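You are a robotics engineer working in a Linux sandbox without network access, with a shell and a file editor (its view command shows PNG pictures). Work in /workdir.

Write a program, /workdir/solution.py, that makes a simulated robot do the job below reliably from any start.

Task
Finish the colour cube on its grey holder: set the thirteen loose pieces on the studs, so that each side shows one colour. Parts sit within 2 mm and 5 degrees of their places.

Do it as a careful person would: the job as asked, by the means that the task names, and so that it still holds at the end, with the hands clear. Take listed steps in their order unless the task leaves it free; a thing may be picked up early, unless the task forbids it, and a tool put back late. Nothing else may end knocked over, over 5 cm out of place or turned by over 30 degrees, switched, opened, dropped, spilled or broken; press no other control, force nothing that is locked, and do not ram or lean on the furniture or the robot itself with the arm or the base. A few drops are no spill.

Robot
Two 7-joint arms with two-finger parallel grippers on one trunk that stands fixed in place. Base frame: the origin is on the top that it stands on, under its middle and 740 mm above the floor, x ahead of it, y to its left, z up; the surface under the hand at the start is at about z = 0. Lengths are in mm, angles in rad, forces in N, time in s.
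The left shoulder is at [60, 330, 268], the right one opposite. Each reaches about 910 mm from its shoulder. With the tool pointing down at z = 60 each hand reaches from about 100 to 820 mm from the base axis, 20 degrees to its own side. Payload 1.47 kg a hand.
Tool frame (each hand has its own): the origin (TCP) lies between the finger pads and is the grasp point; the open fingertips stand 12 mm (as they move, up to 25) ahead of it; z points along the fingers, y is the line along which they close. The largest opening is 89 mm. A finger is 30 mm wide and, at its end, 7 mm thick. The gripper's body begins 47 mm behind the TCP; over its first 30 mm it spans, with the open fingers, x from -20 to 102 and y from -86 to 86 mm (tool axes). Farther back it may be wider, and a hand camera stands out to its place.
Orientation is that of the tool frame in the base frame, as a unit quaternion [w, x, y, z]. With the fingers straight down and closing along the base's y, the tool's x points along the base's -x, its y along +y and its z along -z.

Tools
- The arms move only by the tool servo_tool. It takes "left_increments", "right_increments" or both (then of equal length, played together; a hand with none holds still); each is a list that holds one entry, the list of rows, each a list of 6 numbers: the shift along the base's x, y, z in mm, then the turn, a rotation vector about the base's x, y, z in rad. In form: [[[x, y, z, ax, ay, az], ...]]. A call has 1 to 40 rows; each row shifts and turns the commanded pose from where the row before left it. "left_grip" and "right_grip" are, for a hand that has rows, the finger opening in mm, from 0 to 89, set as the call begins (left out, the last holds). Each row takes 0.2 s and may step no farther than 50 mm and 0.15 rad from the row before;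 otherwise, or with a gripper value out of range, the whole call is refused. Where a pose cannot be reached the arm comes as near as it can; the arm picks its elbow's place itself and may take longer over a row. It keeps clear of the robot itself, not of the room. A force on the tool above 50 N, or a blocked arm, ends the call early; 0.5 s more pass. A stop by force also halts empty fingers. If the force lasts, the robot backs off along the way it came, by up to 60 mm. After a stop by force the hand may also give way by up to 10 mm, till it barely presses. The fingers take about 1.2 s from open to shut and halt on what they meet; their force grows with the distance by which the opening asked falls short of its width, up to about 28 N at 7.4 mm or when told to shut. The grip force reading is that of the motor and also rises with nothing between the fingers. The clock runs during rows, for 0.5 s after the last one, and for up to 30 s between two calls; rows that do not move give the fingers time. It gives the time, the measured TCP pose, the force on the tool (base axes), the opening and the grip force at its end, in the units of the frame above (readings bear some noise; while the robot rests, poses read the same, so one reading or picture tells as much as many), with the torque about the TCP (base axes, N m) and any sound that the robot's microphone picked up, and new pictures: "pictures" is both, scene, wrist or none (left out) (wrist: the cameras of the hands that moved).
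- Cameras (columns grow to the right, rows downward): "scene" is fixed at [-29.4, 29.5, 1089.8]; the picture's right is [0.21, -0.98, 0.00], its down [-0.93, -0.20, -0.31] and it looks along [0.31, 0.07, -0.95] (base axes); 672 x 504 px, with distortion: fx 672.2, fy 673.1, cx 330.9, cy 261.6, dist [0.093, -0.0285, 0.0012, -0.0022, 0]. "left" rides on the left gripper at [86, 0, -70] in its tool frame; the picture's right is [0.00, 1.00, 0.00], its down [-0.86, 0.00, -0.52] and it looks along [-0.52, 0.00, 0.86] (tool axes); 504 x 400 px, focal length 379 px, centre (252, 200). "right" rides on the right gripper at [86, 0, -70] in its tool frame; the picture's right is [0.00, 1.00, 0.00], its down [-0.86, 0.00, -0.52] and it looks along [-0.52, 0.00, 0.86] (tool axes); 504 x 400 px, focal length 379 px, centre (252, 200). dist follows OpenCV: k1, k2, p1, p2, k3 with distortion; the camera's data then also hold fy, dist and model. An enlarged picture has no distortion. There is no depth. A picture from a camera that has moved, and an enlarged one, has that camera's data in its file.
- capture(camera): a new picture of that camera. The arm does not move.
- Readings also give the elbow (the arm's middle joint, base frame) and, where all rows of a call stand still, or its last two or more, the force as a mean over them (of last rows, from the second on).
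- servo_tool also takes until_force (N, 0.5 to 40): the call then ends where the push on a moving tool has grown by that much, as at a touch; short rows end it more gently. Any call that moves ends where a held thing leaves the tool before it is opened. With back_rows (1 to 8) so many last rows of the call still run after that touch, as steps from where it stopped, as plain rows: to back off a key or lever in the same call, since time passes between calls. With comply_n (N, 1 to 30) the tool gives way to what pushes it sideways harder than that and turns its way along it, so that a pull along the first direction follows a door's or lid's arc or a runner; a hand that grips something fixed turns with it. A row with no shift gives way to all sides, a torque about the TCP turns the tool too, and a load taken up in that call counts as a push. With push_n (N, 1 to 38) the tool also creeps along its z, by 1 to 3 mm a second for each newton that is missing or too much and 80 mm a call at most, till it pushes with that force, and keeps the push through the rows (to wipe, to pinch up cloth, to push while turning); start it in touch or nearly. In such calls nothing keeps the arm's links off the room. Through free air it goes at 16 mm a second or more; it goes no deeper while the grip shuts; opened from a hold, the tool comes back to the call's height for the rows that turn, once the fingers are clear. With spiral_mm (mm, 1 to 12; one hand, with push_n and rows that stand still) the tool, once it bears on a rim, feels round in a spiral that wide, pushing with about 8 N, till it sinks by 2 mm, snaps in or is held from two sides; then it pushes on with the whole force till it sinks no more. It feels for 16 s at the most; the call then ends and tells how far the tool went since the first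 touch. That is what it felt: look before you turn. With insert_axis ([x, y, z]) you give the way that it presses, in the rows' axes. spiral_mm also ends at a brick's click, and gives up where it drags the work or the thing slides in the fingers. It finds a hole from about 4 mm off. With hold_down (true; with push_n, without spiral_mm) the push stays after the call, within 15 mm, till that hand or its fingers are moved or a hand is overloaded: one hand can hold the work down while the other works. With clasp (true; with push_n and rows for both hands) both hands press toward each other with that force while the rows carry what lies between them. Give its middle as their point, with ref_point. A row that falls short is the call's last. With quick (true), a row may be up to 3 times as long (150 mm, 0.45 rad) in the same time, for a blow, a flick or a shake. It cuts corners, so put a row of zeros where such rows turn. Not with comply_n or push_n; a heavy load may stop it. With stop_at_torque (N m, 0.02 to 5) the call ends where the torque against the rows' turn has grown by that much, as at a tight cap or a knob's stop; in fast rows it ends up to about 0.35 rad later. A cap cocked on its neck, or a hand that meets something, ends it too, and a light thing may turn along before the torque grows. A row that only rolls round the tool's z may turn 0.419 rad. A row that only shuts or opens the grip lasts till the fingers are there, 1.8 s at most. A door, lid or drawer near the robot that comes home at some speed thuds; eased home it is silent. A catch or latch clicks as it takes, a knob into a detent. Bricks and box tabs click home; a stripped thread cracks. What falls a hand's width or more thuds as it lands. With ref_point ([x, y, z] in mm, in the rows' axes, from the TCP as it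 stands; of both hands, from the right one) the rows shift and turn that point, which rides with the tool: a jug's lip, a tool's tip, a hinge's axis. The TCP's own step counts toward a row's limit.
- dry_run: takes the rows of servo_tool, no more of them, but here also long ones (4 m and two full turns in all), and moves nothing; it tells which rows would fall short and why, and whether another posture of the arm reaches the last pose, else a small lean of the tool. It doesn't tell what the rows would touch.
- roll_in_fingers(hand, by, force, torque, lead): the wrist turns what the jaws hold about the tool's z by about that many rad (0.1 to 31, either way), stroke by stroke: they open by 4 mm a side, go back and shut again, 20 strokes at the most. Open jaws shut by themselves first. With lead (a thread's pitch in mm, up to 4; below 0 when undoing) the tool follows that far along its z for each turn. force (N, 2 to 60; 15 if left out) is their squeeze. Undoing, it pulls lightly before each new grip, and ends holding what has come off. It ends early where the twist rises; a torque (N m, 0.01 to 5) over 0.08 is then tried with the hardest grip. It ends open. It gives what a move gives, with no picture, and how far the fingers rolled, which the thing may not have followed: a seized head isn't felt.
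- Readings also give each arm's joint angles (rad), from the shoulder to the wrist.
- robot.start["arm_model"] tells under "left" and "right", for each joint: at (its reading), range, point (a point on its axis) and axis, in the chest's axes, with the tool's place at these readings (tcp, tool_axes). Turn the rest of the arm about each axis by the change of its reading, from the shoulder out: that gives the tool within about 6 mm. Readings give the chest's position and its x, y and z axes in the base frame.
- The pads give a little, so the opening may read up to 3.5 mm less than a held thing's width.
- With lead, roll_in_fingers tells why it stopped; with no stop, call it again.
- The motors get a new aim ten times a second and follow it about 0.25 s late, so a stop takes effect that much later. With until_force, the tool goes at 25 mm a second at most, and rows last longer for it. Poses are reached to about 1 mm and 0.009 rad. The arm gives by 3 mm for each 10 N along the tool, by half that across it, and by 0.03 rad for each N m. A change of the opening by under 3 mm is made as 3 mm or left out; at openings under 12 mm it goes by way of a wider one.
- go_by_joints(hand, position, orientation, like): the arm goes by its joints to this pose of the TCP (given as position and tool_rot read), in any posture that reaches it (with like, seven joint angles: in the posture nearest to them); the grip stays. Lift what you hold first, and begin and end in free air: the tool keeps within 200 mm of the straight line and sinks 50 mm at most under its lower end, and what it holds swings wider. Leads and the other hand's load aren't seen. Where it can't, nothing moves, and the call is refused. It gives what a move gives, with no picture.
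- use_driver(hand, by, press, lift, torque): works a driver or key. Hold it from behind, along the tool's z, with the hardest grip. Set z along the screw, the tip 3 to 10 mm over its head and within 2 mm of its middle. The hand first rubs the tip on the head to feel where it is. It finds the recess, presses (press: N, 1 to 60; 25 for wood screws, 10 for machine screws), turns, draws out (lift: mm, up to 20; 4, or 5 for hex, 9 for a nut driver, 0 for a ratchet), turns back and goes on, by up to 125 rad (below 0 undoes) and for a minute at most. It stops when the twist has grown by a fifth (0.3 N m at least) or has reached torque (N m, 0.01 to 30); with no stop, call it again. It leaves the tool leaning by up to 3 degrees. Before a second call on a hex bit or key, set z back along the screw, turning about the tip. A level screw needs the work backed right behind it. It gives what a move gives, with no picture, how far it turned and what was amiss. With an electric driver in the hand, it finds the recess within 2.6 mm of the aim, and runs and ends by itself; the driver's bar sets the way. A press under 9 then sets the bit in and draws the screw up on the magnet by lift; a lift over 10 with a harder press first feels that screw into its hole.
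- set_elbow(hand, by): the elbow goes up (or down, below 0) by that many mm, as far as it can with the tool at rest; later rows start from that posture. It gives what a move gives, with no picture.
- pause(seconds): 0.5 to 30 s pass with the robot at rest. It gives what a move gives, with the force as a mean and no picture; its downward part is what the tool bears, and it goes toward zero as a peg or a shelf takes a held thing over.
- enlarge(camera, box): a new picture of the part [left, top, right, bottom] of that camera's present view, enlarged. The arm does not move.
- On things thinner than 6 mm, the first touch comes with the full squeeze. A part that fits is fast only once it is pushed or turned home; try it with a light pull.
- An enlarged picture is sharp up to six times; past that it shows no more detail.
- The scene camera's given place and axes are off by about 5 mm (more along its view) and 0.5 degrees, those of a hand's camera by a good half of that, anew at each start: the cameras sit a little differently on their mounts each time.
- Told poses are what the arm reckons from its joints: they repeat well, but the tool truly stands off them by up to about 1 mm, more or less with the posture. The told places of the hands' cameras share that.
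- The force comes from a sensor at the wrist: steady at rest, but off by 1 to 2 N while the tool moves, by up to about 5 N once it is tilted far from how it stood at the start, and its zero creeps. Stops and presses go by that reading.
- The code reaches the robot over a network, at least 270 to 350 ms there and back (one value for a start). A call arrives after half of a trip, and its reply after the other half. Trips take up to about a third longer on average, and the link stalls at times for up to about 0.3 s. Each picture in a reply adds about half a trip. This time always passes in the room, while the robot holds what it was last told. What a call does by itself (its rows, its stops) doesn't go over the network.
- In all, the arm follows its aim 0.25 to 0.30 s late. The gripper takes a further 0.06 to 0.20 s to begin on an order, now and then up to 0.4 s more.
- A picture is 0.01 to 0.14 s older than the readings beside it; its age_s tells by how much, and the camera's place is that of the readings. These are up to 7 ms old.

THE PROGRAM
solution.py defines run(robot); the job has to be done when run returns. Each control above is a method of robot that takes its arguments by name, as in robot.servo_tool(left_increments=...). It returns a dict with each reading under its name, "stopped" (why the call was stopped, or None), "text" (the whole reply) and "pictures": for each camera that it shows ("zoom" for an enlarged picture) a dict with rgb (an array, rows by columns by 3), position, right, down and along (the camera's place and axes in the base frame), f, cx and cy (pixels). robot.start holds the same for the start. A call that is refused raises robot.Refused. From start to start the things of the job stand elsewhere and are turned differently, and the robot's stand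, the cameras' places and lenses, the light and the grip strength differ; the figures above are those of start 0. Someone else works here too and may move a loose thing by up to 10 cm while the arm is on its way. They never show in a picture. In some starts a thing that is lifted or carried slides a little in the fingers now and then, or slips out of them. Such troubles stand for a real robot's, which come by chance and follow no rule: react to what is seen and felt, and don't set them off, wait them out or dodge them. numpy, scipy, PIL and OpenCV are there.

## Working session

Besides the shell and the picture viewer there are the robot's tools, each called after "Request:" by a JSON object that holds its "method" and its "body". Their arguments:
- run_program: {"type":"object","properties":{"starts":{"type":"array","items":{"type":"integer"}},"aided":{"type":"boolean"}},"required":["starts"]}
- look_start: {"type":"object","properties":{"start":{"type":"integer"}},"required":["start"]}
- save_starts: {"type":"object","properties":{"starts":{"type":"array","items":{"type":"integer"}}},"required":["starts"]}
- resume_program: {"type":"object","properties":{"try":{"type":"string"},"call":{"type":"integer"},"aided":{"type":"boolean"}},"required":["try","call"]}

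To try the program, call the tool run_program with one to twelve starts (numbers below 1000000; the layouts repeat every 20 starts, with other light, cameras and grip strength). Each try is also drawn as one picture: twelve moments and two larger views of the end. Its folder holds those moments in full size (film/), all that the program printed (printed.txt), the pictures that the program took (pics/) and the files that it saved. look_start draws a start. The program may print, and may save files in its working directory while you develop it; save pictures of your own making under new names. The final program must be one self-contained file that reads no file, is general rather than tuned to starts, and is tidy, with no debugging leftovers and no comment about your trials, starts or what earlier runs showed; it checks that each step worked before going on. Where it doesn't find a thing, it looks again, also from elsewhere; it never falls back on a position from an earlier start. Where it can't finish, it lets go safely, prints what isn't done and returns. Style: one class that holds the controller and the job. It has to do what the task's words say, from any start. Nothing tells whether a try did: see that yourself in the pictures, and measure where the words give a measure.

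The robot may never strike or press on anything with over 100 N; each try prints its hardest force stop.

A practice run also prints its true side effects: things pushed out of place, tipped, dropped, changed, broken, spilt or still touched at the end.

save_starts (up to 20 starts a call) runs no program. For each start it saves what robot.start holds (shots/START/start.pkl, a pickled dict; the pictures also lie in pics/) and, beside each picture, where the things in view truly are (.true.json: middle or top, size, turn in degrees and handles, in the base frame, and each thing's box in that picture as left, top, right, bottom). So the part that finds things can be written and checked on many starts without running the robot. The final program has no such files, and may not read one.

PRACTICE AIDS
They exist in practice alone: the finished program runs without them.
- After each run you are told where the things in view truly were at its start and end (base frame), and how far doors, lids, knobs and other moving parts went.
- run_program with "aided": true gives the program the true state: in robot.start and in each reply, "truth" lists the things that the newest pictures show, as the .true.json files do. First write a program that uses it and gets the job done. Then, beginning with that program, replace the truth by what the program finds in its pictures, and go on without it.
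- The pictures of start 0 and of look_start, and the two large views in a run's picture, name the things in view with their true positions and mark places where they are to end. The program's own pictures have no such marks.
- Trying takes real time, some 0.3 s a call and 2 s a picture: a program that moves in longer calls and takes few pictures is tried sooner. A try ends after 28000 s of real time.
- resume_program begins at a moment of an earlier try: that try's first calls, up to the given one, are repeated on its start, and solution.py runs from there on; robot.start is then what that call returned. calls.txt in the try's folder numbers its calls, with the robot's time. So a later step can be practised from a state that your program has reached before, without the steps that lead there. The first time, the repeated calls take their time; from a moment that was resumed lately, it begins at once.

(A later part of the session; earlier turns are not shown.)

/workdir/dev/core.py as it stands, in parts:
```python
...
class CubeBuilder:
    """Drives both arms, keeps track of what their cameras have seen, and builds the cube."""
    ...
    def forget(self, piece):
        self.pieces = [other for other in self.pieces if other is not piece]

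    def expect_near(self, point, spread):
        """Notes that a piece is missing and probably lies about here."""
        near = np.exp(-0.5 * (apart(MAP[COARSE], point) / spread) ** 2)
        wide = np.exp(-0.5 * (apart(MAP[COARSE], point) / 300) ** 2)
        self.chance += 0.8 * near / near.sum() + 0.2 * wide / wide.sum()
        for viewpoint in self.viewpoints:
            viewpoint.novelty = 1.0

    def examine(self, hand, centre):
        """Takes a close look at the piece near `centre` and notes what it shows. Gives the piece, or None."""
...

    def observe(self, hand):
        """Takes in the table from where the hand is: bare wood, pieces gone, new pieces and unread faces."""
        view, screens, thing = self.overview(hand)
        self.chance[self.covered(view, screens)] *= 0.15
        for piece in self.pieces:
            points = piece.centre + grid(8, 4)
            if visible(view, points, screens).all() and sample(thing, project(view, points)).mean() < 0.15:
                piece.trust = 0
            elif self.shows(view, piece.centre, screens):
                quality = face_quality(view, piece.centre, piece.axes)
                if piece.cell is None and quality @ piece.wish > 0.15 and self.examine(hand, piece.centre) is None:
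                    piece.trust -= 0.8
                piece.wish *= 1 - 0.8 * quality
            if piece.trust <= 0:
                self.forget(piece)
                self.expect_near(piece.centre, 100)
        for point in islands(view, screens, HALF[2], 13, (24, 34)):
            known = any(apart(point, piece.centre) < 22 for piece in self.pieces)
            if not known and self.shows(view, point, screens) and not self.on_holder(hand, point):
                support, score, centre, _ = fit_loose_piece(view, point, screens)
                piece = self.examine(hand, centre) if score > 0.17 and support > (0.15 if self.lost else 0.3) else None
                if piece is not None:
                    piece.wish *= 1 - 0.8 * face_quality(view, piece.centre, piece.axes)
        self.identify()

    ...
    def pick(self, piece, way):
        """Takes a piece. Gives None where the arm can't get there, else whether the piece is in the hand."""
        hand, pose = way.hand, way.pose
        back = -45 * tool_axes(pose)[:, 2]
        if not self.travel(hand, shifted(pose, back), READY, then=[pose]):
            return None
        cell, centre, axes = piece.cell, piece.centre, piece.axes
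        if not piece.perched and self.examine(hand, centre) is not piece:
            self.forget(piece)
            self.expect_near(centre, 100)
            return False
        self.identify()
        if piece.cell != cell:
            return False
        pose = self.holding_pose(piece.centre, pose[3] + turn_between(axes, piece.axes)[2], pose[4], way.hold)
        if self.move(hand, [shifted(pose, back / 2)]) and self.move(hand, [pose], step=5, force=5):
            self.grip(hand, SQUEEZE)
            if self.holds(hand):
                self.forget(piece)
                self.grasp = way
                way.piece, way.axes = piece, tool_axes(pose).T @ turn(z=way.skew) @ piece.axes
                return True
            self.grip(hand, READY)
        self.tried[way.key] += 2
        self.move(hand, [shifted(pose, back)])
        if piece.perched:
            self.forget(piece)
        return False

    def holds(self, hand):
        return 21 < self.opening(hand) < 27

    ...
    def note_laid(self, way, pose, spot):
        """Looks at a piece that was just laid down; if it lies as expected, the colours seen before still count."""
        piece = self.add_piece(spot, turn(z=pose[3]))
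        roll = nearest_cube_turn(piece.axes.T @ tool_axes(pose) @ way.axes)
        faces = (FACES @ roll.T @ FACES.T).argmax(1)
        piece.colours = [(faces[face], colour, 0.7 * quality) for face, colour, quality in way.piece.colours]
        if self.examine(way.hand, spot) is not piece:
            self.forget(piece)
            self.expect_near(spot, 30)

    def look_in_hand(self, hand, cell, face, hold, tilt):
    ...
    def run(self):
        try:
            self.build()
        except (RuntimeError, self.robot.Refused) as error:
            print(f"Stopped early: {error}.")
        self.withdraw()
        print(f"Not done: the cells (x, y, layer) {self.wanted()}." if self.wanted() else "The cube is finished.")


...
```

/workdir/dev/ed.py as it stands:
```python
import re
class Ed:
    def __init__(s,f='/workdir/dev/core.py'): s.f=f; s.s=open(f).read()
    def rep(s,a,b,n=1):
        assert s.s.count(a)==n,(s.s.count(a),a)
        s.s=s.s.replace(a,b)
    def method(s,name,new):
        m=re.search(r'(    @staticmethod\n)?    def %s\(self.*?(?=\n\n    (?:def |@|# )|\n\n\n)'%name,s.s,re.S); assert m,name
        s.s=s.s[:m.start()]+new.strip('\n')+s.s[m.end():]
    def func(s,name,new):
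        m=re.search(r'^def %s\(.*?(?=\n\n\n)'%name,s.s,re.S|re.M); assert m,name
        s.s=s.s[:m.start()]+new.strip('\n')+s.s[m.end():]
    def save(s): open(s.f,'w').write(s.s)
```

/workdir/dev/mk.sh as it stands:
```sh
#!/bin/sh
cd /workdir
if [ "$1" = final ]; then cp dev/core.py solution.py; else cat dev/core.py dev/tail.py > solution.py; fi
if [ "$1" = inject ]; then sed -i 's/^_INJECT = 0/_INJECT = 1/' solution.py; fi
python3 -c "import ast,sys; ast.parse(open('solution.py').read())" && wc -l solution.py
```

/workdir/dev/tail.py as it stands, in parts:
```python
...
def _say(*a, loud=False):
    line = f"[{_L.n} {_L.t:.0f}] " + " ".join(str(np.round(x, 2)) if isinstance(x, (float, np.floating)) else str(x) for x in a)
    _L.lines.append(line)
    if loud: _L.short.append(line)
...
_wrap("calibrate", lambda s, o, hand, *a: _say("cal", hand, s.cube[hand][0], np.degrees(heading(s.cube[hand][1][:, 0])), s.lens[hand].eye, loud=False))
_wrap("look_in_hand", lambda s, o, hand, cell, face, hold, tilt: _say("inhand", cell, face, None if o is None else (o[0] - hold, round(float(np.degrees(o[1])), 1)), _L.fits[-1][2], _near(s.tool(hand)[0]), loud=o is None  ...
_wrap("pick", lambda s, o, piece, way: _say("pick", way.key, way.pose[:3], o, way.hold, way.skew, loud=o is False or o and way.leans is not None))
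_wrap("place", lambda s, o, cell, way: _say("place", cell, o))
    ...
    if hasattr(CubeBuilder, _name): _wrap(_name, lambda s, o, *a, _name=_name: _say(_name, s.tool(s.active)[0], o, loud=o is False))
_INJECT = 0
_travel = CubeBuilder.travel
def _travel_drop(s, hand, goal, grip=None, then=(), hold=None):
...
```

View /workdir/runs/019_start29/film.png

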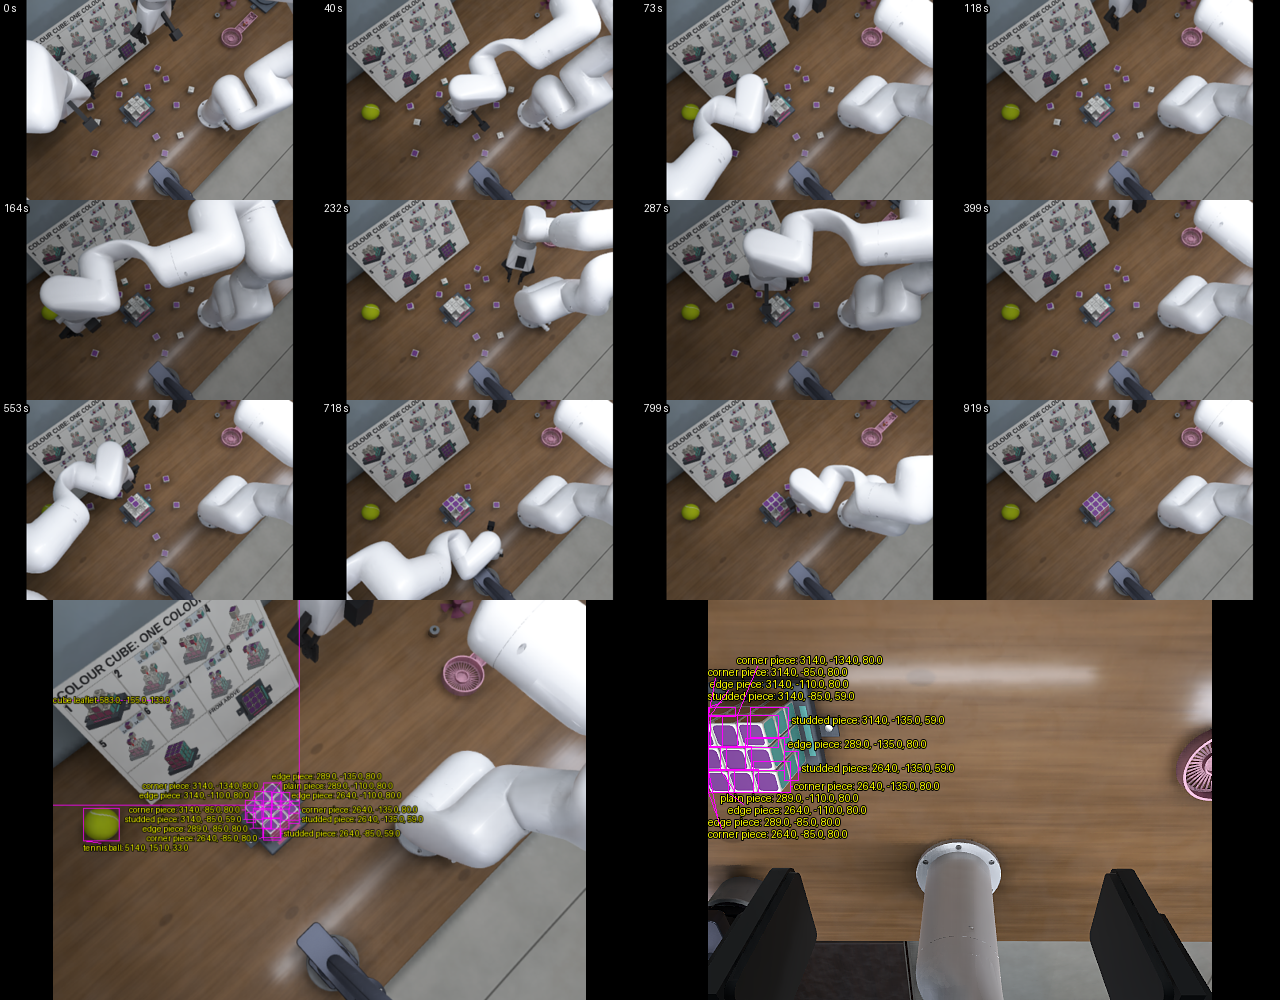

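Request:
{"method": "run_program", "body": {"starts": [102,103,104,105,107,108,110,112,113,115,118,119], "aided": true}}

```text
start 102: the program ran to its end; ended at 718 s after 410 calls; force stops 0; side effects: none; picture: runs/020_start102/film.png
truly, at the start (base frame, mm): studded piece middle [270.0, 166.0, 17.0], turned 25.0 degrees; studded piece middle [259.0, -233.0, 17.0], turned -124.0 degrees; studded piece middle [303.0, -115.0, 17.0], turned 92.0 degrees; studded piece middle [201.0, 267.0, 17.0], turned 14.0 degrees; plain piece middle [269.0, -160.0, 12.0], turned 6.0 degrees; edge piece middle [424.0, 19.0, 12.0], turned -84.0 degrees; edge piece middle [345.0, 189.0, 12.0], turned 26.0 degrees; edge piece middle [129.0, -90.0, 12.0], turned -94.0 degrees; edge piece middle [419.0, 209.0, 12.0], turned -166.0 degrees; corner piece middle [404.0, 109.0, 12.0], turned -10.0 degrees; corner piece middle [246.0, 382.0, 12.0], turned -35.0 degrees; corner piece middle [128.0, 135.0, 12.0], turned -88.0 degrees; corner piece middle [54.0, 135.0, 12.0], turned 64.0 degrees; tennis ball middle [444.0, 365.0, 33.0], turned 98.0 degrees; cube leaflet middle [583.0, 40.0, 133.0], turned -90.0 degrees
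truly, at the end (base frame, mm): studded piece middle [314.0, 65.0, 59.0], turned -90.0 degrees; studded piece middle [314.0, 15.0, 59.0], turned -90.0 degrees; studded piece middle [264.0, 15.0, 59.0], turned -90.0 degrees; studded piece middle [264.0, 65.0, 59.0], turned -90.0 degrees; plain piece middle [289.0, 40.0, 80.0], turned -180.0 degrees; edge piece middle [314.0, 40.0, 80.0], turned -90.0 degrees; edge piece middle [264.0, 40.0, 80.0], turned -90.0 degrees; edge piece middle [289.0, 65.0, 80.0], turned -90.0 degrees; edge piece middle [289.0, 15.0, 80.0], turned -89.0 degrees; corner piece middle [313.0, 65.0, 80.0], turned -90.0 degrees; corner piece middle [314.0, 15.0, 80.0], turned -90.0 degrees; corner piece middle [264.0, 15.0, 80.0], turned -90.0 degrees; corner piece middle [264.0, 65.0, 80.0], turned -90.0 degrees; tennis ball middle [444.0, 365.0, 33.0], turned 98.0 degrees; fan motor middle [369.0, -540.0, 11.0], turned -90.0 degrees; fan shell middle [247.0, -560.0, 11.0], turned -87.0 degrees
The cube is finished.
[179 310] inhand (-1, 1, 1) 2 (array([0.2, 0. , 3.3]), -0.1) 1.0 stud [  0.   -0.1 -30. ] yaw -90.0 tilt 0
[321 556] pick ((1, -1, 2), 'left', 3, (-0.55, -0.55)) [258.  374.1  36.7] True [ 0.  0. 29.] 0
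[324 562] set_down [346.2 214.2  51.5] False
[410 718] END open [] pics 119 real 746

start 103: the program ran to its end; ended at 787 s after 436 calls; force stops 0; side effects: none; picture: runs/020_start103/film.png
truly, at the start (base frame, mm): studded piece middle [191.0, 96.0, 17.0], turned 31.0 degrees; studded piece middle [238.0, -135.0, 17.0], turned 40.0 degrees; studded piece middle [188.0, -252.0, 17.0], turned -40.0 degrees; studded piece middle [307.0, 243.0, 17.0], turned 140.0 degrees; plain piece middle [384.0, -109.0, 12.0], turned -79.0 degrees; edge piece middle [457.0, -7.0, 12.0], turned 103.0 degrees; edge piece middle [244.0, -59.0, 12.0], turned 50.0 degrees; edge piece middle [386.0, -178.0, 12.0], turned -126.0 degrees; edge piece middle [256.0, 95.0, 12.0], turned -24.0 degrees; corner piece middle [352.0, -296.0, 12.0], turned -107.0 degrees; corner piece middle [413.0, 143.0, 12.0], turned 48.0 degrees; corner piece middle [435.0, -203.0, 12.0], turned -58.0 degrees; corner piece middle [411.0, -26.0, 12.0], turned 21.0 degrees; tennis ball middle [489.0, 322.0, 33.0], turned 77.0 degrees; cube leaflet middle [617.0, -69.0, 133.0], turned -94.0 degrees
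truly, at the end (base frame, mm): studded piece middle [364.0, 15.0, 59.0], turned -90.0 degrees; studded piece middle [364.0, -35.0, 59.0], turned -90.0 degrees; studded piece middle [314.0, -35.0, 59.0], turned -90.0 degrees; studded piece middle [314.0, 15.0, 59.0], turned -90.0 degrees; plain piece middle [339.0, -10.0, 80.0], turned 90.0 degrees; edge piece middle [364.0, -10.0, 80.0], turned -90.0 degrees; edge piece middle [314.0, -10.0, 80.0], turned -90.0 degrees; edge piece middle [339.0, 15.0, 80.0], turned -90.0 degrees; edge piece middle [339.0, -35.0, 80.0], turned -90.0 degrees; corner piece middle [364.0, 15.0, 80.0], turned -90.0 degrees; corner piece middle [364.0, -35.0, 80.0], turned -91.0 degrees; corner piece middle [314.0, -35.0, 80.0], turned -90.0 degrees; corner piece middle [314.0, 15.0, 80.0], turned -90.0 degrees; tennis ball middle [489.0, 322.0, 33.0], turned 77.0 degrees; fan motor middle [419.0, -590.0, 11.0], turned -90.0 degrees
The cube is finished.
[160 274] pick ((-1, -1, 1), 'right', 0, (-0.55, -0.55)) [ 198.3 -239.3   36.9] False [ 0.  0. 29.] 0
[395 706] pick ((-1, 1, 2), 'right', 3, (0, 0)) [415.6 -24.3  34.1] True [-4.  0. 22.] -0.3
[436 787] END open [] pics 135 real 826

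start 104: the program ran to its end; ended at 978 s after 533 calls; force stops 0; side effects: none; picture: runs/020_start104/film.png
truly, at the start (base frame, mm): studded piece middle [269.0, -411.0, 17.0], turned -87.0 degrees; studded piece middle [342.0, -162.0, 17.0], turned -32.0 degrees; plain piece middle [432.0, 32.0, 12.0], turned 123.0 degrees; edge piece middle [384.0, 115.0, 12.0], turned 79.0 degrees; edge piece middle [412.0, -336.0, 12.0], turned 75.0 degrees; edge piece middle [336.0, -209.0, 12.0], turned -78.0 degrees; edge piece middle [411.0, -154.0, 12.0], turned 168.0 degrees; corner piece middle [338.0, 60.0, 12.0], turned -120.0 degrees; corner piece middle [454.0, 282.0, 12.0], turned -115.0 degrees; corner piece middle [296.0, 151.0, 12.0], turned -109.0 degrees; corner piece middle [286.0, -232.0, 12.0], turned 20.0 degrees; cube leaflet middle [588.0, -99.0, 133.0], turned -89.0 degrees; fan motor middle [419.0, -640.0, 11.0], turned -90.0 degrees
truly, at the end (base frame, mm): studded piece middle [364.0, -35.0, 59.0], turned -90.0 degrees; studded piece middle [364.0, -85.0, 59.0], turned -90.0 degrees; studded piece middle [314.0, -85.0, 59.0], turned -90.0 degrees; studded piece middle [314.0, -35.0, 59.0], turned -90.0 degrees; plain piece middle [339.0, -60.0, 80.0], turned -89.0 degrees; edge piece middle [364.0, -60.0, 80.0], turned -90.0 degrees; edge piece middle [314.0, -60.0, 80.0], turned -90.0 degrees; edge piece middle [339.0, -35.0, 80.0], turned -90.0 degrees; edge piece middle [339.0, -85.0, 80.0], turned -90.0 degrees; corner piece middle [364.0, -35.0, 80.0], turned -90.0 degrees; corner piece middle [364.0, -84.0, 80.0], turned -90.0 degrees; corner piece middle [314.0, -85.0, 80.0], turned -90.0 degrees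; corner piece middle [314.0, -35.0, 80.0], turned -90.0 degrees; tennis ball middle [558.0, 258.0, 33.0], turned 70.0 degrees; cube leaflet middle [588.0, -99.0, 133.0], turned -89.0 degrees
The cube is finished.
[174 313] pick ((-1, -1, 1), 'right', 1, (0.35, 0.35)) [ 269.4 -417.    34.3] True [-4.  0. 22.] 0
[193 349] STOP ['move', 'travel', 'place'] [383.2, -178.0, 84.9] stopped in row 5 (left hand): the held thing left the tool; the comman
[222 408] STOP ['move', 'travel', 'place'] [372.8, -165.1, 97.3] stopped in row 6 (left hand): the held thing left the tool; the comman
[249 462] inhand (-1, -1, 1) 3 (array([ 1.1, -0. ,  3.1]), 0.0) 1.0 stud [ -0.1  -0.1 -29.5] yaw -90.0 tilt 0
[263 489] pick ((-1, 1, 1), 'right', 1, None) [ 342.4 -161.2   42.5] False [ 0.  0. 30.] 0
[285 534] pick ((-1, 1, 1), 'right', 1, (0, 0)) [ 279.7 -187.8   34.1] True [-4.  0. 22.] -0.3
[320 598] STOP ['move', 'travel', 'place'] [411.9, 9.9, 111.9] stopped in row 7 (right hand): the held thing left the tool; the comma
[364 679] inhand (1, 0, 2) 2 (array([-0.9,  0. , -0.7]), -5.3) 0.82 edge [ -4.5  -1.  -30.7] yaw -90.0 tilt 0
[382 716] inhand (-1, 0, 2) 2 (array([-0.2, -0. ,  2.7]), 0.2) 1.0 edge [  4.5  -0.6 -32.8] yaw -90.0 tilt 0
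[507 928] inhand (-1, 1, 2) 2 (array([0.5, 0.2, 3.2]), -0.1) 1.0 corn [ -0.8   0.3 -33. ] yaw -90.0 tilt 0
[533 978] END open [] pics 177 real 937

start 105: the program ran to its end; ended at 690 s after 398 calls; force stops 0; side effects: none; picture: runs/020_start105/film.png
truly, at the start (base frame, mm): studded piece middle [269.0, 93.0, 17.0], turned -165.0 degrees; studded piece middle [474.0, 22.0, 17.0], turned -134.0 degrees; studded piece middle [149.0, 47.0, 17.0], turned -172.0 degrees; studded piece middle [335.0, 219.0, 17.0], turned -132.0 degrees; plain piece middle [223.0, -132.0, 12.0], turned -134.0 degrees; edge piece middle [436.0, -50.0, 12.0], turned -127.0 degrees; edge piece middle [311.0, -143.0, 12.0], turned -12.0 degrees; edge piece middle [463.0, -104.0, 12.0], turned 144.0 degrees; edge piece middle [474.0, 167.0, 12.0], turned -62.0 degrees; corner piece middle [380.0, -322.0, 12.0], turned 55.0 degrees; corner piece middle [408.0, -107.0, 12.0], turned 3.0 degrees; corner piece middle [342.0, 143.0, 12.0], turned 174.0 degrees; tennis ball middle [486.0, 310.0, 33.0], turned 68.0 degrees; cube leaflet middle [634.0, 7.0, 133.0], turned -90.0 degrees
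truly, at the end (base frame, mm): studded piece middle [364.0, 15.0, 59.0], turned -90.0 degrees; studded piece middle [364.0, -35.0, 59.0], turned -90.0 degrees; studded piece middle [314.0, -35.0, 59.0], turned -90.0 degrees; studded piece middle [314.0, 15.0, 59.0], turned -89.0 degrees; plain piece middle [339.0, -10.0, 80.0], turned 0.0 degrees; edge piece middle [364.0, -10.0, 80.0], turned -90.0 degrees; edge piece middle [314.0, -10.0, 80.0], turned -90.0 degrees; edge piece middle [339.0, 15.0, 80.0], turned -90.0 degrees; edge piece middle [339.0, -35.0, 80.0], turned -90.0 degrees; corner piece middle [364.0, 15.0, 80.0], turned -90.0 degrees; corner piece middle [364.0, -35.0, 80.0], turned -90.0 degrees; corner piece middle [314.0, -35.0, 80.0], turned -90.0 degrees; corner piece middle [314.0, 15.0, 80.0], turned -89.0 degrees; fan motor middle [419.0, -590.0, 11.0], turned -90.0 degrees
The cube is finished.
[398 690] END open [] pics 127 real 726

start 107: the program ran to its end; ended at 815 s after 451 calls; force stops 0; side effects: none; picture: runs/020_start107/film.png
truly, at the start (base frame, mm): studded piece middle [103.0, 25.0, 17.0], turned 127.0 degrees; studded piece middle [349.0, -147.0, 17.0], turned -35.0 degrees; studded piece middle [418.0, -252.0, 17.0], turned -12.0 degrees; studded piece middle [376.0, -80.0, 17.0], turned -86.0 degrees; plain piece middle [310.0, -70.0, 12.0], turned 34.0 degrees; edge piece middle [367.0, 172.0, 12.0], turned -113.0 degrees; edge piece middle [434.0, -105.0, 12.0], turned 116.0 degrees; edge piece middle [233.0, -182.0, 12.0], turned 25.0 degrees; edge piece middle [238.0, 158.0, 12.0], turned 130.0 degrees; corner piece middle [317.0, 222.0, 12.0], turned -24.0 degrees; corner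 piece middle [437.0, 67.0, 12.0], turned -66.0 degrees; corner piece middle [245.0, -312.0, 12.0], turned -58.0 degrees; corner piece middle [226.0, -85.0, 12.0], turned -54.0 degrees; cube leaflet middle [580.0, 47.0, 133.0], turned -89.0 degrees; tennis ball middle [504.0, 375.0, 33.0], turned 55.0 degrees
truly, at the end (base frame, mm): studded piece middle [314.0, 65.0, 59.0], turned -90.0 degrees; studded piece middle [314.0, 15.0, 59.0], turned -89.0 degrees; studded piece middle [264.0, 15.0, 59.0], turned -90.0 degrees; studded piece middle [264.0, 65.0, 59.0], turned -91.0 degrees; plain piece middle [289.0, 40.0, 80.0], turned -180.0 degrees; edge piece middle [314.0, 40.0, 80.0], turned -90.0 degrees; edge piece middle [264.0, 40.0, 80.0], turned -90.0 degrees; edge piece middle [289.0, 65.0, 80.0], turned -90.0 degrees; edge piece middle [289.0, 15.0, 80.0], turned -90.0 degrees; corner piece middle [314.0, 65.0, 80.0], turned -89.0 degrees; corner piece middle [314.0, 15.0, 80.0], turned -89.0 degrees; corner piece middle [264.0, 15.0, 80.0], turned -90.0 degrees; corner piece middle [264.0, 65.0, 80.0], turned -91.0 degrees; tennis ball middle [504.0, 375.0, 33.0], turned 55.0 degrees; fan motor middle [369.0, -540.0, 11.0], turned -90.0 degrees; fan shell middle [247.0, -560.0, 11.0], turned -87.0 degrees
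The cube is finished.
[105 186] pick ((1, 1, 1), 'left', 2, (0, 0)) [104.9  25.8  34.4] True [-4.  0. 22.] 0
[144 257] pick ((1, -1, 1), 'right', 0, None) [ 349.4 -147.3   42.3] False [ 0.  0. 30.] 0
[147 262] pick ((1, -1, 1), 'right', 3, None) [ 348.6 -146.6   42.5] False [ 0.  0. 30.] 0
[184 325] STOP ['move', 'travel', 'place'] [379.7, -187.2, 85.3] stopped in row 12 (right hand): the held thing left the tool; the comm
[451 815] END open [] pics 136 real 795

start 108: the program ran to its end; ended at 767 s after 433 calls; force stops 0; side effects: none; picture: runs/020_start108/film.png
truly, at the start (base frame, mm): studded piece middle [342.0, 345.0, 17.0], turned 134.0 degrees; studded piece middle [316.0, 126.0, 17.0], turned 89.0 degrees; studded piece middle [444.0, -25.0, 17.0], turned -149.0 degrees; studded piece middle [449.0, 25.0, 17.0], turned -124.0 degrees; plain piece middle [506.0, -27.0, 12.0], turned 8.0 degrees; edge piece middle [404.0, 148.0, 12.0], turned -6.0 degrees; edge piece middle [234.0, -163.0, 12.0], turned 126.0 degrees; edge piece middle [145.0, 18.0, 12.0], turned -54.0 degrees; edge piece middle [331.0, 242.0, 12.0], turned 94.0 degrees; corner piece middle [432.0, 79.0, 12.0], turned 166.0 degrees; corner piece middle [137.0, 116.0, 12.0], turned -11.0 degrees; corner piece middle [162.0, -269.0, 12.0], turned 139.0 degrees; corner piece middle [441.0, 266.0, 12.0], turned -14.0 degrees; cube leaflet middle [633.0, -10.0, 133.0], turned -90.0 degrees; tennis ball middle [491.0, 340.0, 33.0], turned 79.0 degrees
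truly, at the end (base frame, mm): studded piece middle [364.0, 15.0, 59.0], turned -91.0 degrees; studded piece middle [364.0, -35.0, 59.0], turned -90.0 degrees; studded piece middle [314.0, -35.0, 59.0], turned -90.0 degrees; studded piece middle [314.0, 15.0, 59.0], turned -90.0 degrees; plain piece middle [339.0, -10.0, 80.0], turned 179.0 degrees; edge piece middle [364.0, -10.0, 80.0], turned -90.0 degrees; edge piece middle [314.0, -10.0, 80.0], turned -90.0 degrees; edge piece middle [339.0, 15.0, 80.0], turned -90.0 degrees; edge piece middle [339.0, -35.0, 80.0], turned -90.0 degrees; corner piece middle [364.0, 15.0, 80.0], turned -90.0 degrees; corner piece middle [364.0, -35.0, 80.0], turned -91.0 degrees; corner piece middle [314.0, -35.0, 80.0], turned -90.0 degrees; corner piece middle [314.0, 15.0, 80.0], turned -90.0 degrees; tennis ball middle [491.0, 340.0, 33.0], turned 79.0 degrees; fan motor middle [419.0, -590.0, 11.0], turned -90.0 degrees
The cube is finished.
[267 476] pick (None, 'left', 0, (0, 0)) [146.9  21.   34.5] True [-4.  0. 22.] 0
[371 655] pick ((-1, -1, 2), 'right', 2, (-0.55, -0.55)) [ 171.2 -257.9   37.2] True [ 0.  0. 29.] 0
[433 767] END open [] pics 128 real 814

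start 110: the program ran to its end; ended at 819 s after 470 calls; force stops 0; side effects: none; picture: runs/020_start110/film.png
truly, at the start (base frame, mm): studded piece middle [126.0, 167.0, 17.0], turned -158.0 degrees; studded piece middle [394.0, -171.0, 17.0], turned 70.0 degrees; studded piece middle [145.0, 62.0, 17.0], turned 99.0 degrees; studded piece middle [276.0, 138.0, 17.0], turned 127.0 degrees; plain piece middle [224.0, 27.0, 12.0], turned -160.0 degrees; edge piece middle [418.0, 251.0, 12.0], turned 97.0 degrees; edge piece middle [225.0, -245.0, 12.0], turned 167.0 degrees; edge piece middle [328.0, -253.0, 12.0], turned 129.0 degrees; edge piece middle [231.0, 375.0, 12.0], turned -9.0 degrees; corner piece middle [195.0, 180.0, 12.0], turned 137.0 degrees; corner piece middle [167.0, 268.0, 12.0], turned 96.0 degrees; corner piece middle [224.0, -89.0, 12.0], turned 136.0 degrees; corner piece middle [463.0, 1.0, 12.0], turned -165.0 degrees; cube leaflet middle [627.0, -8.0, 133.0], turned -88.0 degrees; tennis ball middle [509.0, 386.0, 33.0], turned 93.0 degrees
truly, at the end (base frame, mm): studded piece middle [364.0, 65.0, 59.0], turned -90.0 degrees; studded piece middle [364.0, 15.0, 59.0], turned -90.0 degrees; studded piece middle [314.0, 15.0, 59.0], turned -90.0 degrees; studded piece middle [314.0, 65.0, 59.0], turned -89.0 degrees; plain piece middle [339.0, 40.0, 80.0], turned -1.0 degrees; edge piece middle [364.0, 40.0, 80.0], turned -90.0 degrees; edge piece middle [314.0, 40.0, 80.0], turned -91.0 degrees; edge piece middle [339.0, 65.0, 80.0], turned -90.0 degrees; edge piece middle [339.0, 15.0, 80.0], turned -90.0 degrees; corner piece middle [364.0, 65.0, 80.0], turned -90.0 degrees; corner piece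 middle [364.0, 15.0, 80.0], turned -89.0 degrees; corner piece middle [314.0, 15.0, 80.0], turned -89.0 degrees; corner piece middle [314.0, 66.0, 80.0], turned -88.0 degrees; tennis ball middle [509.0, 386.0, 33.0], turned 93.0 degrees; fan motor middle [419.0, -540.0, 11.0], turned -90.0 degrees; fan shell middle [297.0, -560.0, 11.0], turned -87.0 degrees
The cube is finished.
[108 191] pick ((1, 1, 1), 'left', 0, (-0.35, -0.35)) [129.7 154.7  31.7] True [-4.  0. 22.] 0
[168 289] pick ((-1, -1, 1), 'right', 2, None) [145.2  59.4  42.2] False [ 0.  0. 30.] 0
[173 298] pick ((-1, -1, 1), 'left', 2, None) [144.9  62.7  42.9] False [ 0.  0. 30.] 0
[314 558] pick ((0, -1, 2), 'left', 3, (-0.55, -0.55)) [245.9 372.4  36.9] True [ 0.  0. 29.] 0
[386 672] pick ((1, -1, 2), 'left', 2, (-0.55, -0.55)) [182.1 268.3  36.8] True [ 0.  0. 29.] 0
[470 819] END open [] pics 126 real 804

start 112: the program ran to its end; ended at 869 s after 462 calls; force stops 0; side effects: none; picture: runs/020_start112/film.png
truly, at the start (base frame, mm): studded piece middle [446.0, 245.0, 17.0], turned -67.0 degrees; studded piece middle [398.0, -131.0, 17.0], turned -7.0 degrees; studded piece middle [453.0, 20.0, 17.0], turned 174.0 degrees; studded piece middle [472.0, 85.0, 17.0], turned -109.0 degrees; plain piece middle [211.0, -233.0, 12.0], turned 128.0 degrees; edge piece middle [278.0, 88.0, 12.0], turned 105.0 degrees; edge piece middle [483.0, -332.0, 12.0], turned -13.0 degrees; edge piece middle [349.0, -189.0, 12.0], turned -163.0 degrees; edge piece middle [110.0, -25.0, 12.0], turned -113.0 degrees; corner piece middle [456.0, -139.0, 12.0], turned -48.0 degrees; corner piece middle [247.0, -4.0, 12.0], turned 130.0 degrees; corner piece middle [359.0, 121.0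, 12.0], turned 81.0 degrees; corner piece middle [425.0, 165.0, 12.0], turned 149.0 degrees; cube leaflet middle [633.0, 4.0, 133.0], turned -91.0 degrees; tennis ball middle [559.0, 300.0, 33.0], turned 67.0 degrees
truly, at the end (base frame, mm): studded piece middle [364.0, 15.0, 59.0], turned -91.0 degrees; studded piece middle [364.0, -35.0, 59.0], turned -91.0 degrees; studded piece middle [314.0, -35.0, 59.0], turned -90.0 degrees; studded piece middle [314.0, 15.0, 59.0], turned -90.0 degrees; plain piece middle [339.0, -10.0, 80.0], turned 90.0 degrees; edge piece middle [364.0, -10.0, 80.0], turned -90.0 degrees; edge piece middle [314.0, -10.0, 80.0], turned -90.0 degrees; edge piece middle [339.0, 15.0, 80.0], turned -90.0 degrees; edge piece middle [339.0, -35.0, 80.0], turned -90.0 degrees; corner piece middle [364.0, 15.0, 80.0], turned -90.0 degrees; corner piece middle [364.0, -35.0, 80.0], turned -91.0 degrees; corner piece middle [314.0, -34.0, 80.0], turned -90.0 degrees; corner piece middle [314.0, 15.0, 80.0], turned -90.0 degrees; tennis ball middle [559.0, 300.0, 33.0], turned 67.0 degrees; fan motor middle [419.0, -590.0, 11.0], turned -90.0 degrees
The cube is finished.
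[211 382] pick (None, 'right', 2, (-0.55, -0.55)) [ 224.8 -223.9   36.7] True [ 0.  0. 29.] 0
[315 580] pick (None, 'right', 0, (0, 0)) [113.8 -26.3  34.1] True [-4.  0. 22.] 0
[379 706] pick ((1, -1, 2), 'right', 3, (0, 0)) [244.1  -4.2  34.3] True [-4.  0. 22.] 0.3
[462 869] END open [] pics 141 real 824

start 113: the program ran to its end; ended at 830 s after 471 calls; force stops 0; side effects: none; picture: runs/020_start113/film.png
truly, at the start (base frame, mm): studded piece middle [451.0, 269.0, 17.0], turned -118.0 degrees; studded piece middle [226.0, 52.0, 17.0], turned 9.0 degrees; studded piece middle [212.0, -203.0, 17.0], turned 155.0 degrees; studded piece middle [417.0, 52.0, 17.0], turned 143.0 degrees; plain piece middle [452.0, -97.0, 12.0], turned -161.0 degrees; edge piece middle [427.0, 114.0, 12.0], turned 172.0 degrees; edge piece middle [477.0, 2.0, 12.0], turned -10.0 degrees; edge piece middle [146.0, -215.0, 12.0], turned 166.0 degrees; edge piece middle [373.0, -232.0, 12.0], turned 17.0 degrees; corner piece middle [389.0, -393.0, 12.0], turned -101.0 degrees; corner piece middle [176.0, 145.0, 12.0], turned -169.0 degrees; corner piece middle [271.0, -164.0, 12.0], turned -10.0 degrees; corner piece middle [347.0, 80.0, 12.0], turned 16.0 degrees; tennis ball middle [583.0, 214.0, 33.0], turned 99.0 degrees; cube leaflet middle [633.0, -60.0, 133.0], turned -90.0 degrees
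truly, at the end (base frame, mm): studded piece middle [364.0, -35.0, 59.0], turned -90.0 degrees; studded piece middle [364.0, -85.0, 59.0], turned -90.0 degrees; studded piece middle [314.0, -85.0, 59.0], turned -90.0 degrees; studded piece middle [314.0, -35.0, 59.0], turned -90.0 degrees; plain piece middle [339.0, -60.0, 80.0], turned 1.0 degrees; edge piece middle [364.0, -60.0, 80.0], turned -90.0 degrees; edge piece middle [314.0, -60.0, 80.0], turned -90.0 degrees; edge piece middle [339.0, -35.0, 80.0], turned -90.0 degrees; edge piece middle [339.0, -85.0, 80.0], turned -90.0 degrees; corner piece middle [364.0, -35.0, 80.0], turned -90.0 degrees; corner piece middle [364.0, -85.0, 80.0], turned -90.0 degrees; corner piece middle [314.0, -84.0, 80.0], turned -90.0 degrees; corner piece middle [314.0, -35.0, 80.0], turned -90.0 degrees; tennis ball middle [583.0, 214.0, 33.0], turned 99.0 degrees
The cube is finished.
[276 471] pick ((0, 1, 2), 'right', 2, (-0.55, -0.55)) [ 149.3 -200.5   37. ] True [ 0.  0. 29.] 0
[299 515] pick ((0, 1, 2), 'right', 1, None) [ 430.2 -310.2   42.1] False [-4.  0. 30.] 0
[302 522] pick ((0, 1, 2), 'right', 3, None) [ 428.8 -311.9   42.3] False [ 4.  0. 30.] 0
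[322 558] pick ((0, 1, 2), 'right', 2, (0.35, 0.35)) [ 505.5 -263.7   34. ] True [-4.  0. 22.] 0
[471 830] END open [] pics 142 real 879

start 115: the program ran to its end; ended at 857 s after 474 calls; force stops 0; side effects: none; picture: runs/020_start115/film.png
truly, at the start (base frame, mm): studded piece middle [225.0, 76.0, 17.0], turned 94.0 degrees; studded piece middle [144.0, -93.0, 17.0], turned -114.0 degrees; studded piece middle [243.0, -401.0, 17.0], turned -81.0 degrees; studded piece middle [363.0, 161.0, 17.0], turned -84.0 degrees; plain piece middle [426.0, -18.0, 12.0], turned 92.0 degrees; edge piece middle [298.0, 56.0, 12.0], turned -176.0 degrees; edge piece middle [179.0, -147.0, 12.0], turned 57.0 degrees; edge piece middle [258.0, -279.0, 12.0], turned -119.0 degrees; edge piece middle [193.0, 214.0, 12.0], turned 178.0 degrees; corner piece middle [398.0, -269.0, 12.0], turned 61.0 degrees; corner piece middle [139.0, 24.0, 12.0], turned 80.0 degrees; corner piece middle [357.0, -396.0, 12.0], turned 55.0 degrees; corner piece middle [353.0, 277.0, 12.0], turned 64.0 degrees; cube leaflet middle [575.0, -28.0, 133.0], turned -92.0 degrees; tennis ball middle [508.0, 275.0, 33.0], turned 89.0 degrees
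truly, at the end (base frame, mm): studded piece middle [314.0, -35.0, 59.0], turned -90.0 degrees; studded piece middle [314.0, -85.0, 59.0], turned -90.0 degrees; studded piece middle [264.0, -85.0, 59.0], turned -90.0 degrees; studded piece middle [264.0, -35.0, 59.0], turned -90.0 degrees; plain piece middle [289.0, -60.0, 80.0], turned -90.0 degrees; edge piece middle [314.0, -60.0, 80.0], turned -90.0 degrees; edge piece middle [264.0, -60.0, 80.0], turned -89.0 degrees; edge piece middle [289.0, -35.0, 80.0], turned -90.0 degrees; edge piece middle [289.0, -85.0, 80.0], turned -90.0 degrees; corner piece middle [314.0, -35.0, 80.0], turned -90.0 degrees; corner piece middle [314.0, -85.0, 80.0], turned -90.0 degrees; corner piece middle [264.0, -85.0, 80.0], turned -89.0 degrees; corner piece middle [264.0, -34.0, 80.0], turned -91.0 degrees; tennis ball middle [508.0, 275.0, 33.0], turned 89.0 degrees
The cube is finished.
[169 302] pick ((-1, -1, 1), 'right', 0, (-0.35, -0.35)) [ 253.6 -399.    31.6] True [-4.  0. 22.] 0
[268 472] STOP ['move', 'travel', 'place'] [202.8, -124.6, 92.3] stopped in row 8 (left hand): the held thing left the tool; the comman
[348 619] pick ((0, -1, 2), 'left', 0, (-0.55, -0.55)) [191.3 197.7  36.9] True [ 0.  0. 29.] 0
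[474 856] END open [] pics 144 real 838

start 118: the program ran to its end; ended at 774 s after 444 calls; force stops 0; side effects: none; picture: runs/020_start118/film.png
truly, at the start (base frame, mm): studded piece middle [475.0, -53.0, 17.0], turned -55.0 degrees; studded piece middle [498.0, -279.0, 17.0], turned 179.0 degrees; studded piece middle [368.0, -217.0, 17.0], turned -121.0 degrees; studded piece middle [188.0, 177.0, 17.0], turned -155.0 degrees; plain piece middle [243.0, 21.0, 12.0], turned 98.0 degrees; edge piece middle [367.0, 96.0, 12.0], turned 52.0 degrees; edge piece middle [174.0, -263.0, 12.0], turned -51.0 degrees; edge piece middle [243.0, -116.0, 12.0], turned 180.0 degrees; edge piece middle [170.0, -6.0, 12.0], turned 81.0 degrees; corner piece middle [433.0, -168.0, 12.0], turned -22.0 degrees; corner piece middle [248.0, 120.0, 12.0], turned 137.0 degrees; corner piece middle [446.0, -117.0, 12.0], turned -60.0 degrees; corner piece middle [361.0, 269.0, 12.0], turned 31.0 degrees; cube leaflet middle [633.0, -60.0, 133.0], turned -90.0 degrees; tennis ball middle [565.0, 249.0, 33.0], turned 123.0 degrees
truly, at the end (base frame, mm): studded piece middle [364.0, -35.0, 59.0], turned -90.0 degrees; studded piece middle [364.0, -85.0, 59.0], turned -90.0 degrees; studded piece middle [314.0, -85.0, 59.0], turned -90.0 degrees; studded piece middle [314.0, -35.0, 59.0], turned -90.0 degrees; plain piece middle [339.0, -60.0, 80.0], turned -90.0 degrees; edge piece middle [364.0, -60.0, 80.0], turned -90.0 degrees; edge piece middle [314.0, -60.0, 80.0], turned -90.0 degrees; edge piece middle [339.0, -35.0, 80.0], turned -90.0 degrees; edge piece middle [339.0, -85.0, 80.0], turned -90.0 degrees; corner piece middle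 [364.0, -35.0, 80.0], turned -90.0 degrees; corner piece middle [364.0, -85.0, 80.0], turned -90.0 degrees; corner piece middle [314.0, -85.0, 80.0], turned -90.0 degrees; corner piece middle [314.0, -35.0, 80.0], turned -90.0 degrees; tennis ball middle [565.0, 249.0, 33.0], turned 123.0 degrees
The cube is finished.
[143 243] pick ((1, -1, 1), 'right', 2, (0.35, 0.35)) [ 497.7 -283.    34.1] True [-4.  0. 22.] 0
[274 473] pick ((-1, 0, 2), 'right', 0, (-0.55, -0.55)) [ 186.8 -252.4   36.8] True [ 0.  0. 29.] 0
[330 573] inhand (0, -1, 2) 3 (array([0.6, 0. , 3.5]), -0.2) 1.0 edge [ -0.7   4.2 -33.6] yaw -90.0 tilt 0
[351 610] inhand (1, 1, 2) 0 (array([2. , 0.1, 2. ]), -0.5) 1.0 corn [  1.6  -0.2 -31.3] yaw -90.0 tilt 0
[444 774] END open [] pics 133 real 821

start 119: the program ran to its end; ended at 871 s after 499 calls; force stops 0; side effects: none; picture: runs/020_start119/film.png
truly, at the start (base frame, mm): studded piece middle [236.0, 316.0, 17.0], turned -177.0 degrees; studded piece middle [328.0, -321.0, 17.0], turned -76.0 degrees; studded piece middle [371.0, -69.0, 17.0], turned 7.0 degrees; studded piece middle [212.0, -17.0, 17.0], turned 167.0 degrees; plain piece middle [146.0, -95.0, 12.0], turned 41.0 degrees; edge piece middle [302.0, 204.0, 12.0], turned -102.0 degrees; edge piece middle [101.0, -175.0, 12.0], turned 31.0 degrees; edge piece middle [382.0, -335.0, 12.0], turned 120.0 degrees; edge piece middle [149.0, 297.0, 12.0], turned -3.0 degrees; corner piece middle [329.0, -178.0, 12.0], turned -22.0 degrees; corner piece middle [329.0, 161.0, 12.0], turned -84.0 degrees; corner piece middle [456.0, -226.0, 12.0], turned 141.0 degrees; corner piece middle [198.0, 123.0, 12.0], turned -166.0 degrees; tennis ball middle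 [443.0, 331.0, 33.0], turned 75.0 degrees; cube leaflet middle [583.0, 40.0, 133.0], turned -90.0 degrees
truly, at the end (base frame, mm): studded piece middle [314.0, 65.0, 59.0], turned -90.0 degrees; studded piece middle [314.0, 15.0, 59.0], turned -91.0 degrees; studded piece middle [264.0, 15.0, 59.0], turned -90.0 degrees; studded piece middle [264.0, 65.0, 59.0], turned -90.0 degrees; plain piece middle [289.0, 40.0, 80.0], turned 180.0 degrees; edge piece middle [314.0, 40.0, 80.0], turned -90.0 degrees; edge piece middle [264.0, 40.0, 80.0], turned -90.0 degrees; edge piece middle [289.0, 65.0, 80.0], turned -90.0 degrees; edge piece middle [289.0, 15.0, 80.0], turned -90.0 degrees; corner piece middle [314.0, 65.0, 80.0], turned -90.0 degrees; corner piece middle [314.0, 15.0, 80.0], turned -91.0 degrees; corner piece middle [264.0, 15.0, 80.0], turned -90.0 degrees; corner piece middle [264.0, 65.0, 80.0], turned -90.0 degrees; tennis ball middle [443.0, 331.0, 33.0], turned 75.0 degrees; fan motor middle [369.0, -540.0, 11.0], turned -90.0 degrees; fan shell middle [247.0, -560.0, 11.0], turned -87.0 degrees
The cube is finished.
[98 180] STOP ['move', 'travel', 'place'] [244.9, 296.9, 84.9] stopped in row 4 (right hand): the held thing left the tool; the comma
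[202 367] pick ((0, 0, 2), 'right', 2, None) [145.1 -94.7  42.3] False [ 0.  0. 30.] 0
[274 478] pick ((-1, 0, 2), 'right', 3, (-0.55, -0.55)) [ 112.3 -166.6   37.2] True [ 0.  0. 29.] 0
[347 606] pick ((0, -1, 2), 'right', 3, (-0.35, -0.35)) [159.7 296.2  31.3] True [-4.  0. 22.] 0
[434 752] STOP ['move', 'travel', 'place'] [315.3, -52.0, 134.0] stopped in row 19 (right hand): the held thing left the tool; the comm
[499 871] END open [] pics 132 real 859
```

```bash
cd /workdir && grep -c "passed its limit\|leant\|blocked" runs/020*/trace.txt | awk -F: '$2>0'; awk -F'[][ ]' '$2>=138 && $2<=150' runs/020_start107/trace.txt | cut -c1-200; echo; awk -F'[][ ]' '$2>=162 && $2<=176' runs/020_start110/trace.txt | cut -c1-200; echo;  awk -F'[][ ]' '$2>=293 && $2<=304' runs/020_start113/trace.txt | cut -c1-200; echo; awk -F'[][ ]' '$2>=321 && $2<=328' runs/020_start102/trace.txt | cut -c1-200
```

```text
[138 248]    move/travel/pick right [349.4, -146.5, 87.4] o 34.3 F [-0.2, 0.1, 0.1]  
[139 248]   examine [ 349.4 -147.3   12.3] [ 348.6 -146.6   12.5] BB,.,,,.., 0.96 stud [ 0.4 -0.4  4.5] yaw -35.0 tilt 0
[140 250]    move/pick/handle right [348.4, -146.8, 64.4] o 34.3 F [0.0, 0.3, 0.2]  
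[141 252]    move/pick/handle right [349.0, -146.6, 42.6] o 34.3 F [-0.3, 0.2, 0.2]  
[142 254]    grip/pick/handle right [348.8, -146.7, 42.4] o 9.1 F [-0.1, 0.3, 0.6]  
[143 256]    grip/pick/handle right [348.8, -146.7, 42.3] o 35.3 F [-0.2, 0.1, 0.3]  
[144 257]    move/pick/handle right [348.5, -147.1, 87.3] o 35.3 F [0.1, 0.1, 0.0]  
[144 257] pick ((1, -1, 1), 'right', 0, None) [ 349.4 -147.3   42.3] False [ 0.  0. 30.] 0
[146 262]    move/travel/pick right [348.9, -147.0, 87.5] o 35.3 F [-0.1, 0.1, -0.1]  
[147 262]   examine [ 348.6 -146.6   12.5] NONE q 0.0 stud [27.4 66.6  4.5] yaw -86.0 tilt 0
[147 262] pick ((1, -1, 1), 'right', 3, None) [ 348.6 -146.6   42.5] False [ 0.  0. 30.] 0
[148 264]    move/swing/survey right [348.6, -147.2, 225.0] o 35.3 F [-0.1, 0.2, 0.3]  
[149 266]    swing/survey/advance right [449.2, -200.7, 280.1] o 35.3 F [-0.1, 0.3, 0.4]  
[150 269]    grip/survey/advance right [448.8, -200.6, 279.8] o 88.8 F [-0.2, 0.2, 0.3]  

[162 280]    move/travel/pick right [145.1, 60.3, 88.0] o 34.3 F [-0.5, 0.7, -0.4]  
[163 280]   examine [145.2  59.4  12.2] [144.9  62.7  12.9] PP,T,,.,..., 1.0 stud [ 0.1 -0.7  4.1] yaw 99.0 tilt 0
[164 281]    move/pick/handle right [145.3, 63.4, 65.2] o 34.3 F [-0.4, 0.8, 0.0]  
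[165 283]    move/pick/handle right [145.8, 63.5, 43.1] o 34.3 F [-0.3, 0.7, -0.2]  
[166 285]    grip/pick/handle right [145.8, 63.4, 42.9] o 9.2 F [0.0, 0.6, -0.3]  
[167 287]    grip/pick/handle right [145.7, 63.4, 42.9] o 35.4 F [-0.2, 0.8, -0.4]  
[168 289]    move/pick/handle right [145.4, 63.1, 87.9] o 35.4 F [-0.3, 0.7, -0.3]  
[168 289] pick ((-1, -1, 1), 'right', 2, None) [145.2  59.4  42.2] False [ 0.  0. 30.] 0
[169 291]    move/swing/park right [145.2, 63.1, 225.5] o 35.4 F [-0.5, 1.0, 0.1]  
[170 293]    swing/park/use right [360.1, -330.2, 360.6] o 35.4 F [-0.8, 0.9, -0.5]  
[172 298]    move/travel/pick left [144.4, 62.6, 87.7] o 34.7 F [0.1, -0.3, 0.4]  
[173 298]   examine [144.9  62.7  12.9] NONE q 0.0 stud [-17.9 -81.7   4.1] yaw 97.0 tilt 0
[173 298] pick ((-1, -1, 1), 'left', 2, None) [144.9  62.7  42.9] False [ 0.  0. 30.] 0
[174 301]    move/swing/survey left [144.9, 63.0, 225.1] o 34.7 F [0.1, -0.6, 0.0]  
[175 302]    swing/survey/advance left [258.9, 119.7, 280.2] o 34.7 F [-0.4, -0.3, 0.2]  
[176 305]    grip/survey/advance left [259.0, 119.9, 280.0] o 88.7 F [-0.1, -0.3, 0.2]  

[293 506]    move/travel/pick right [430.5, -309.9, 87.5] o 35.3 F [0.3, 0.2, 0.3]  
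[294 506]   examine [ 430.  -306.2   12.1] [ 428.5 -307.9   12.3] .,KKK,...,.,UUUUUU, 1.0 edge [-0.5  0.9 -0.3] yaw 93.0 tilt 0
[295 508]    move/pick/handle right [428.4, -311.7, 64.7] o 35.3 F [0.0, 0.1, 0.0]  
[296 510]    move/pick/handle right [428.7, -311.8, 42.5] o 35.3 F [0.0, 0.3, 0.0]  
[297 512]    grip/pick/handle right [428.8, -311.9, 42.6] o 9.9 F [0.1, 0.4, -0.1]  
[298 514]    grip/pick/handle right [428.8, -311.9, 42.6] o 35.3 F [0.0, 0.3, 0.1]  
[299 515]    move/pick/handle right [428.3, -311.9, 87.5] o 35.3 F [0.0, 0.2, 0.0]  
[299 515] pick ((0, 1, 2), 'right', 1, None) [ 430.2 -310.2   42.1] False [-4.  0. 30.] 0
[301 522]    move/travel/pick right [429.0, -312.2, 87.1] o 35.3 F [0.5, -0.1, 0.0]  
[302 522]   examine [ 428.5 -307.9   12.3] NONE q 0.0 edge [81.5 44.9 -0.3] yaw 88.0 tilt 0
[302 522] pick ((0, 1, 2), 'right', 3, None) [ 428.8 -311.9   42.3] False [ 4.  0. 30.] 0
[303 525]    move/swing/survey right [427.9, -311.7, 225.2] o 35.3 F [0.1, 0.4, -0.2]  
[304 526]    swing/survey/advance right [339.5, -219.8, 279.9] o 35.3 F [0.5, 0.2, 0.0]  

[321 556]    grip/pick/handle left [258.8, 372.5, 38.5] o 24.4 F [-1.8, 1.0, -0.7]  
[321 556] pick ((1, -1, 2), 'left', 3, (-0.55, -0.55)) [258.  374.1  36.7] True [ 0.  0. 29.] 0
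[323 560]    move/travel/set_down left [346.0, 213.6, 57.1] o 24.4 F [-1.6, 0.9, -0.7]  
[324 562]    move/set_down/handle left [346.2, 214.2, 51.5] o 9.5 F [-1.2, 0.2, 0.0] stopped in row 5 (left hand): the held thing left the tool; the commanded pose is now the  
[324 562] set_down [346.2 214.2  51.5] False
[325 564]    move/lose/handle left [346.6, 213.2, 145.2] o 10.1 F [-1.6, 0.8, -0.5]  
[325 564] lose [346.6 213.2 145.2] None
[326 566]    move/swing/survey left [345.9, 213.4, 225.0] o 9.5 F [-1.1, 1.2, -0.9]  
[327 567]    swing/survey/advance left [449.0, 119.9, 280.0] o 10.1 F [0.3, 0.8, 0.1]  
[328 570]    grip/survey/advance left [448.5, 119.7, 279.3] o 88.8 F [0.4, 1.0, 0.1]  
```

```bash
cd /workdir && cp dev/core.py dev/core_v6.py && cat > dev/e9.py <<'E'
import sys; sys.path.insert(0,'dev')
from ed import Ed
e=Ed()
e.rep('''    def observe(self, hand):
''','''    def confirm(self, hand, piece, spread=100):
        """Whether a close look finds a piece where it was noted; if not, it counts as missing."""
        if self.examine(hand, piece.centre) is piece:
            return True
        self.forget(piece)
        self.expect_near(piece.centre, spread)
        return False

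    def observe(self, hand):
''')
e.rep('''        cell, centre, axes = piece.cell, piece.centre, piece.axes
        if not piece.perched and self.examine(hand, centre) is not piece:
            self.forget(piece)
            self.expect_near(centre, 100)
            return False
''','''        cell, axes = piece.cell, piece.axes
        if not (piece.perched or self.confirm(hand, piece)):
            return False
''')
e.rep('''        if piece.perched:
            self.forget(piece)
        return False
''','''        if piece.perched:
            self.forget(piece)
        else:
            self.confirm(hand, piece)
        return False
''')
e.rep('''        if self.examine(way.hand, spot) is not piece:
            self.forget(piece)
            self.expect_near(spot, 30)
''','''        self.confirm(way.hand, piece, 30)
''')
e.rep('''        except (RuntimeError, self.robot.Refused) as error:
            print''','''        except Exception as error:
            print''')
e.save()
s=open('dev/tail.py').read()
s=s.replace('''_INJECT = 0
''','''_build = CubeBuilder.build
def _build_logged(s):
    try: _build(s)
    except Exception: _say("EXC", traceback.format_exc()[-900:], loud=True); raise
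CubeBuilder.build = _build_logged
_INJECT = 0
''')
s=s.replace('loud=o is None or np.linalg.norm(o[0] - hold) > 2.5 or abs(o[1]) > 0.06','loud=o is None').replace('loud=o is False or o and way.leans is not None','loud=o is False or o and way.leans is not None and way.leans[0] != way.leans[1]')
open('dev/tail.py','w').write(s)
E
python3 dev/e9.py && sh dev/mk.sh inject
```

```text
1483 solution.py
```

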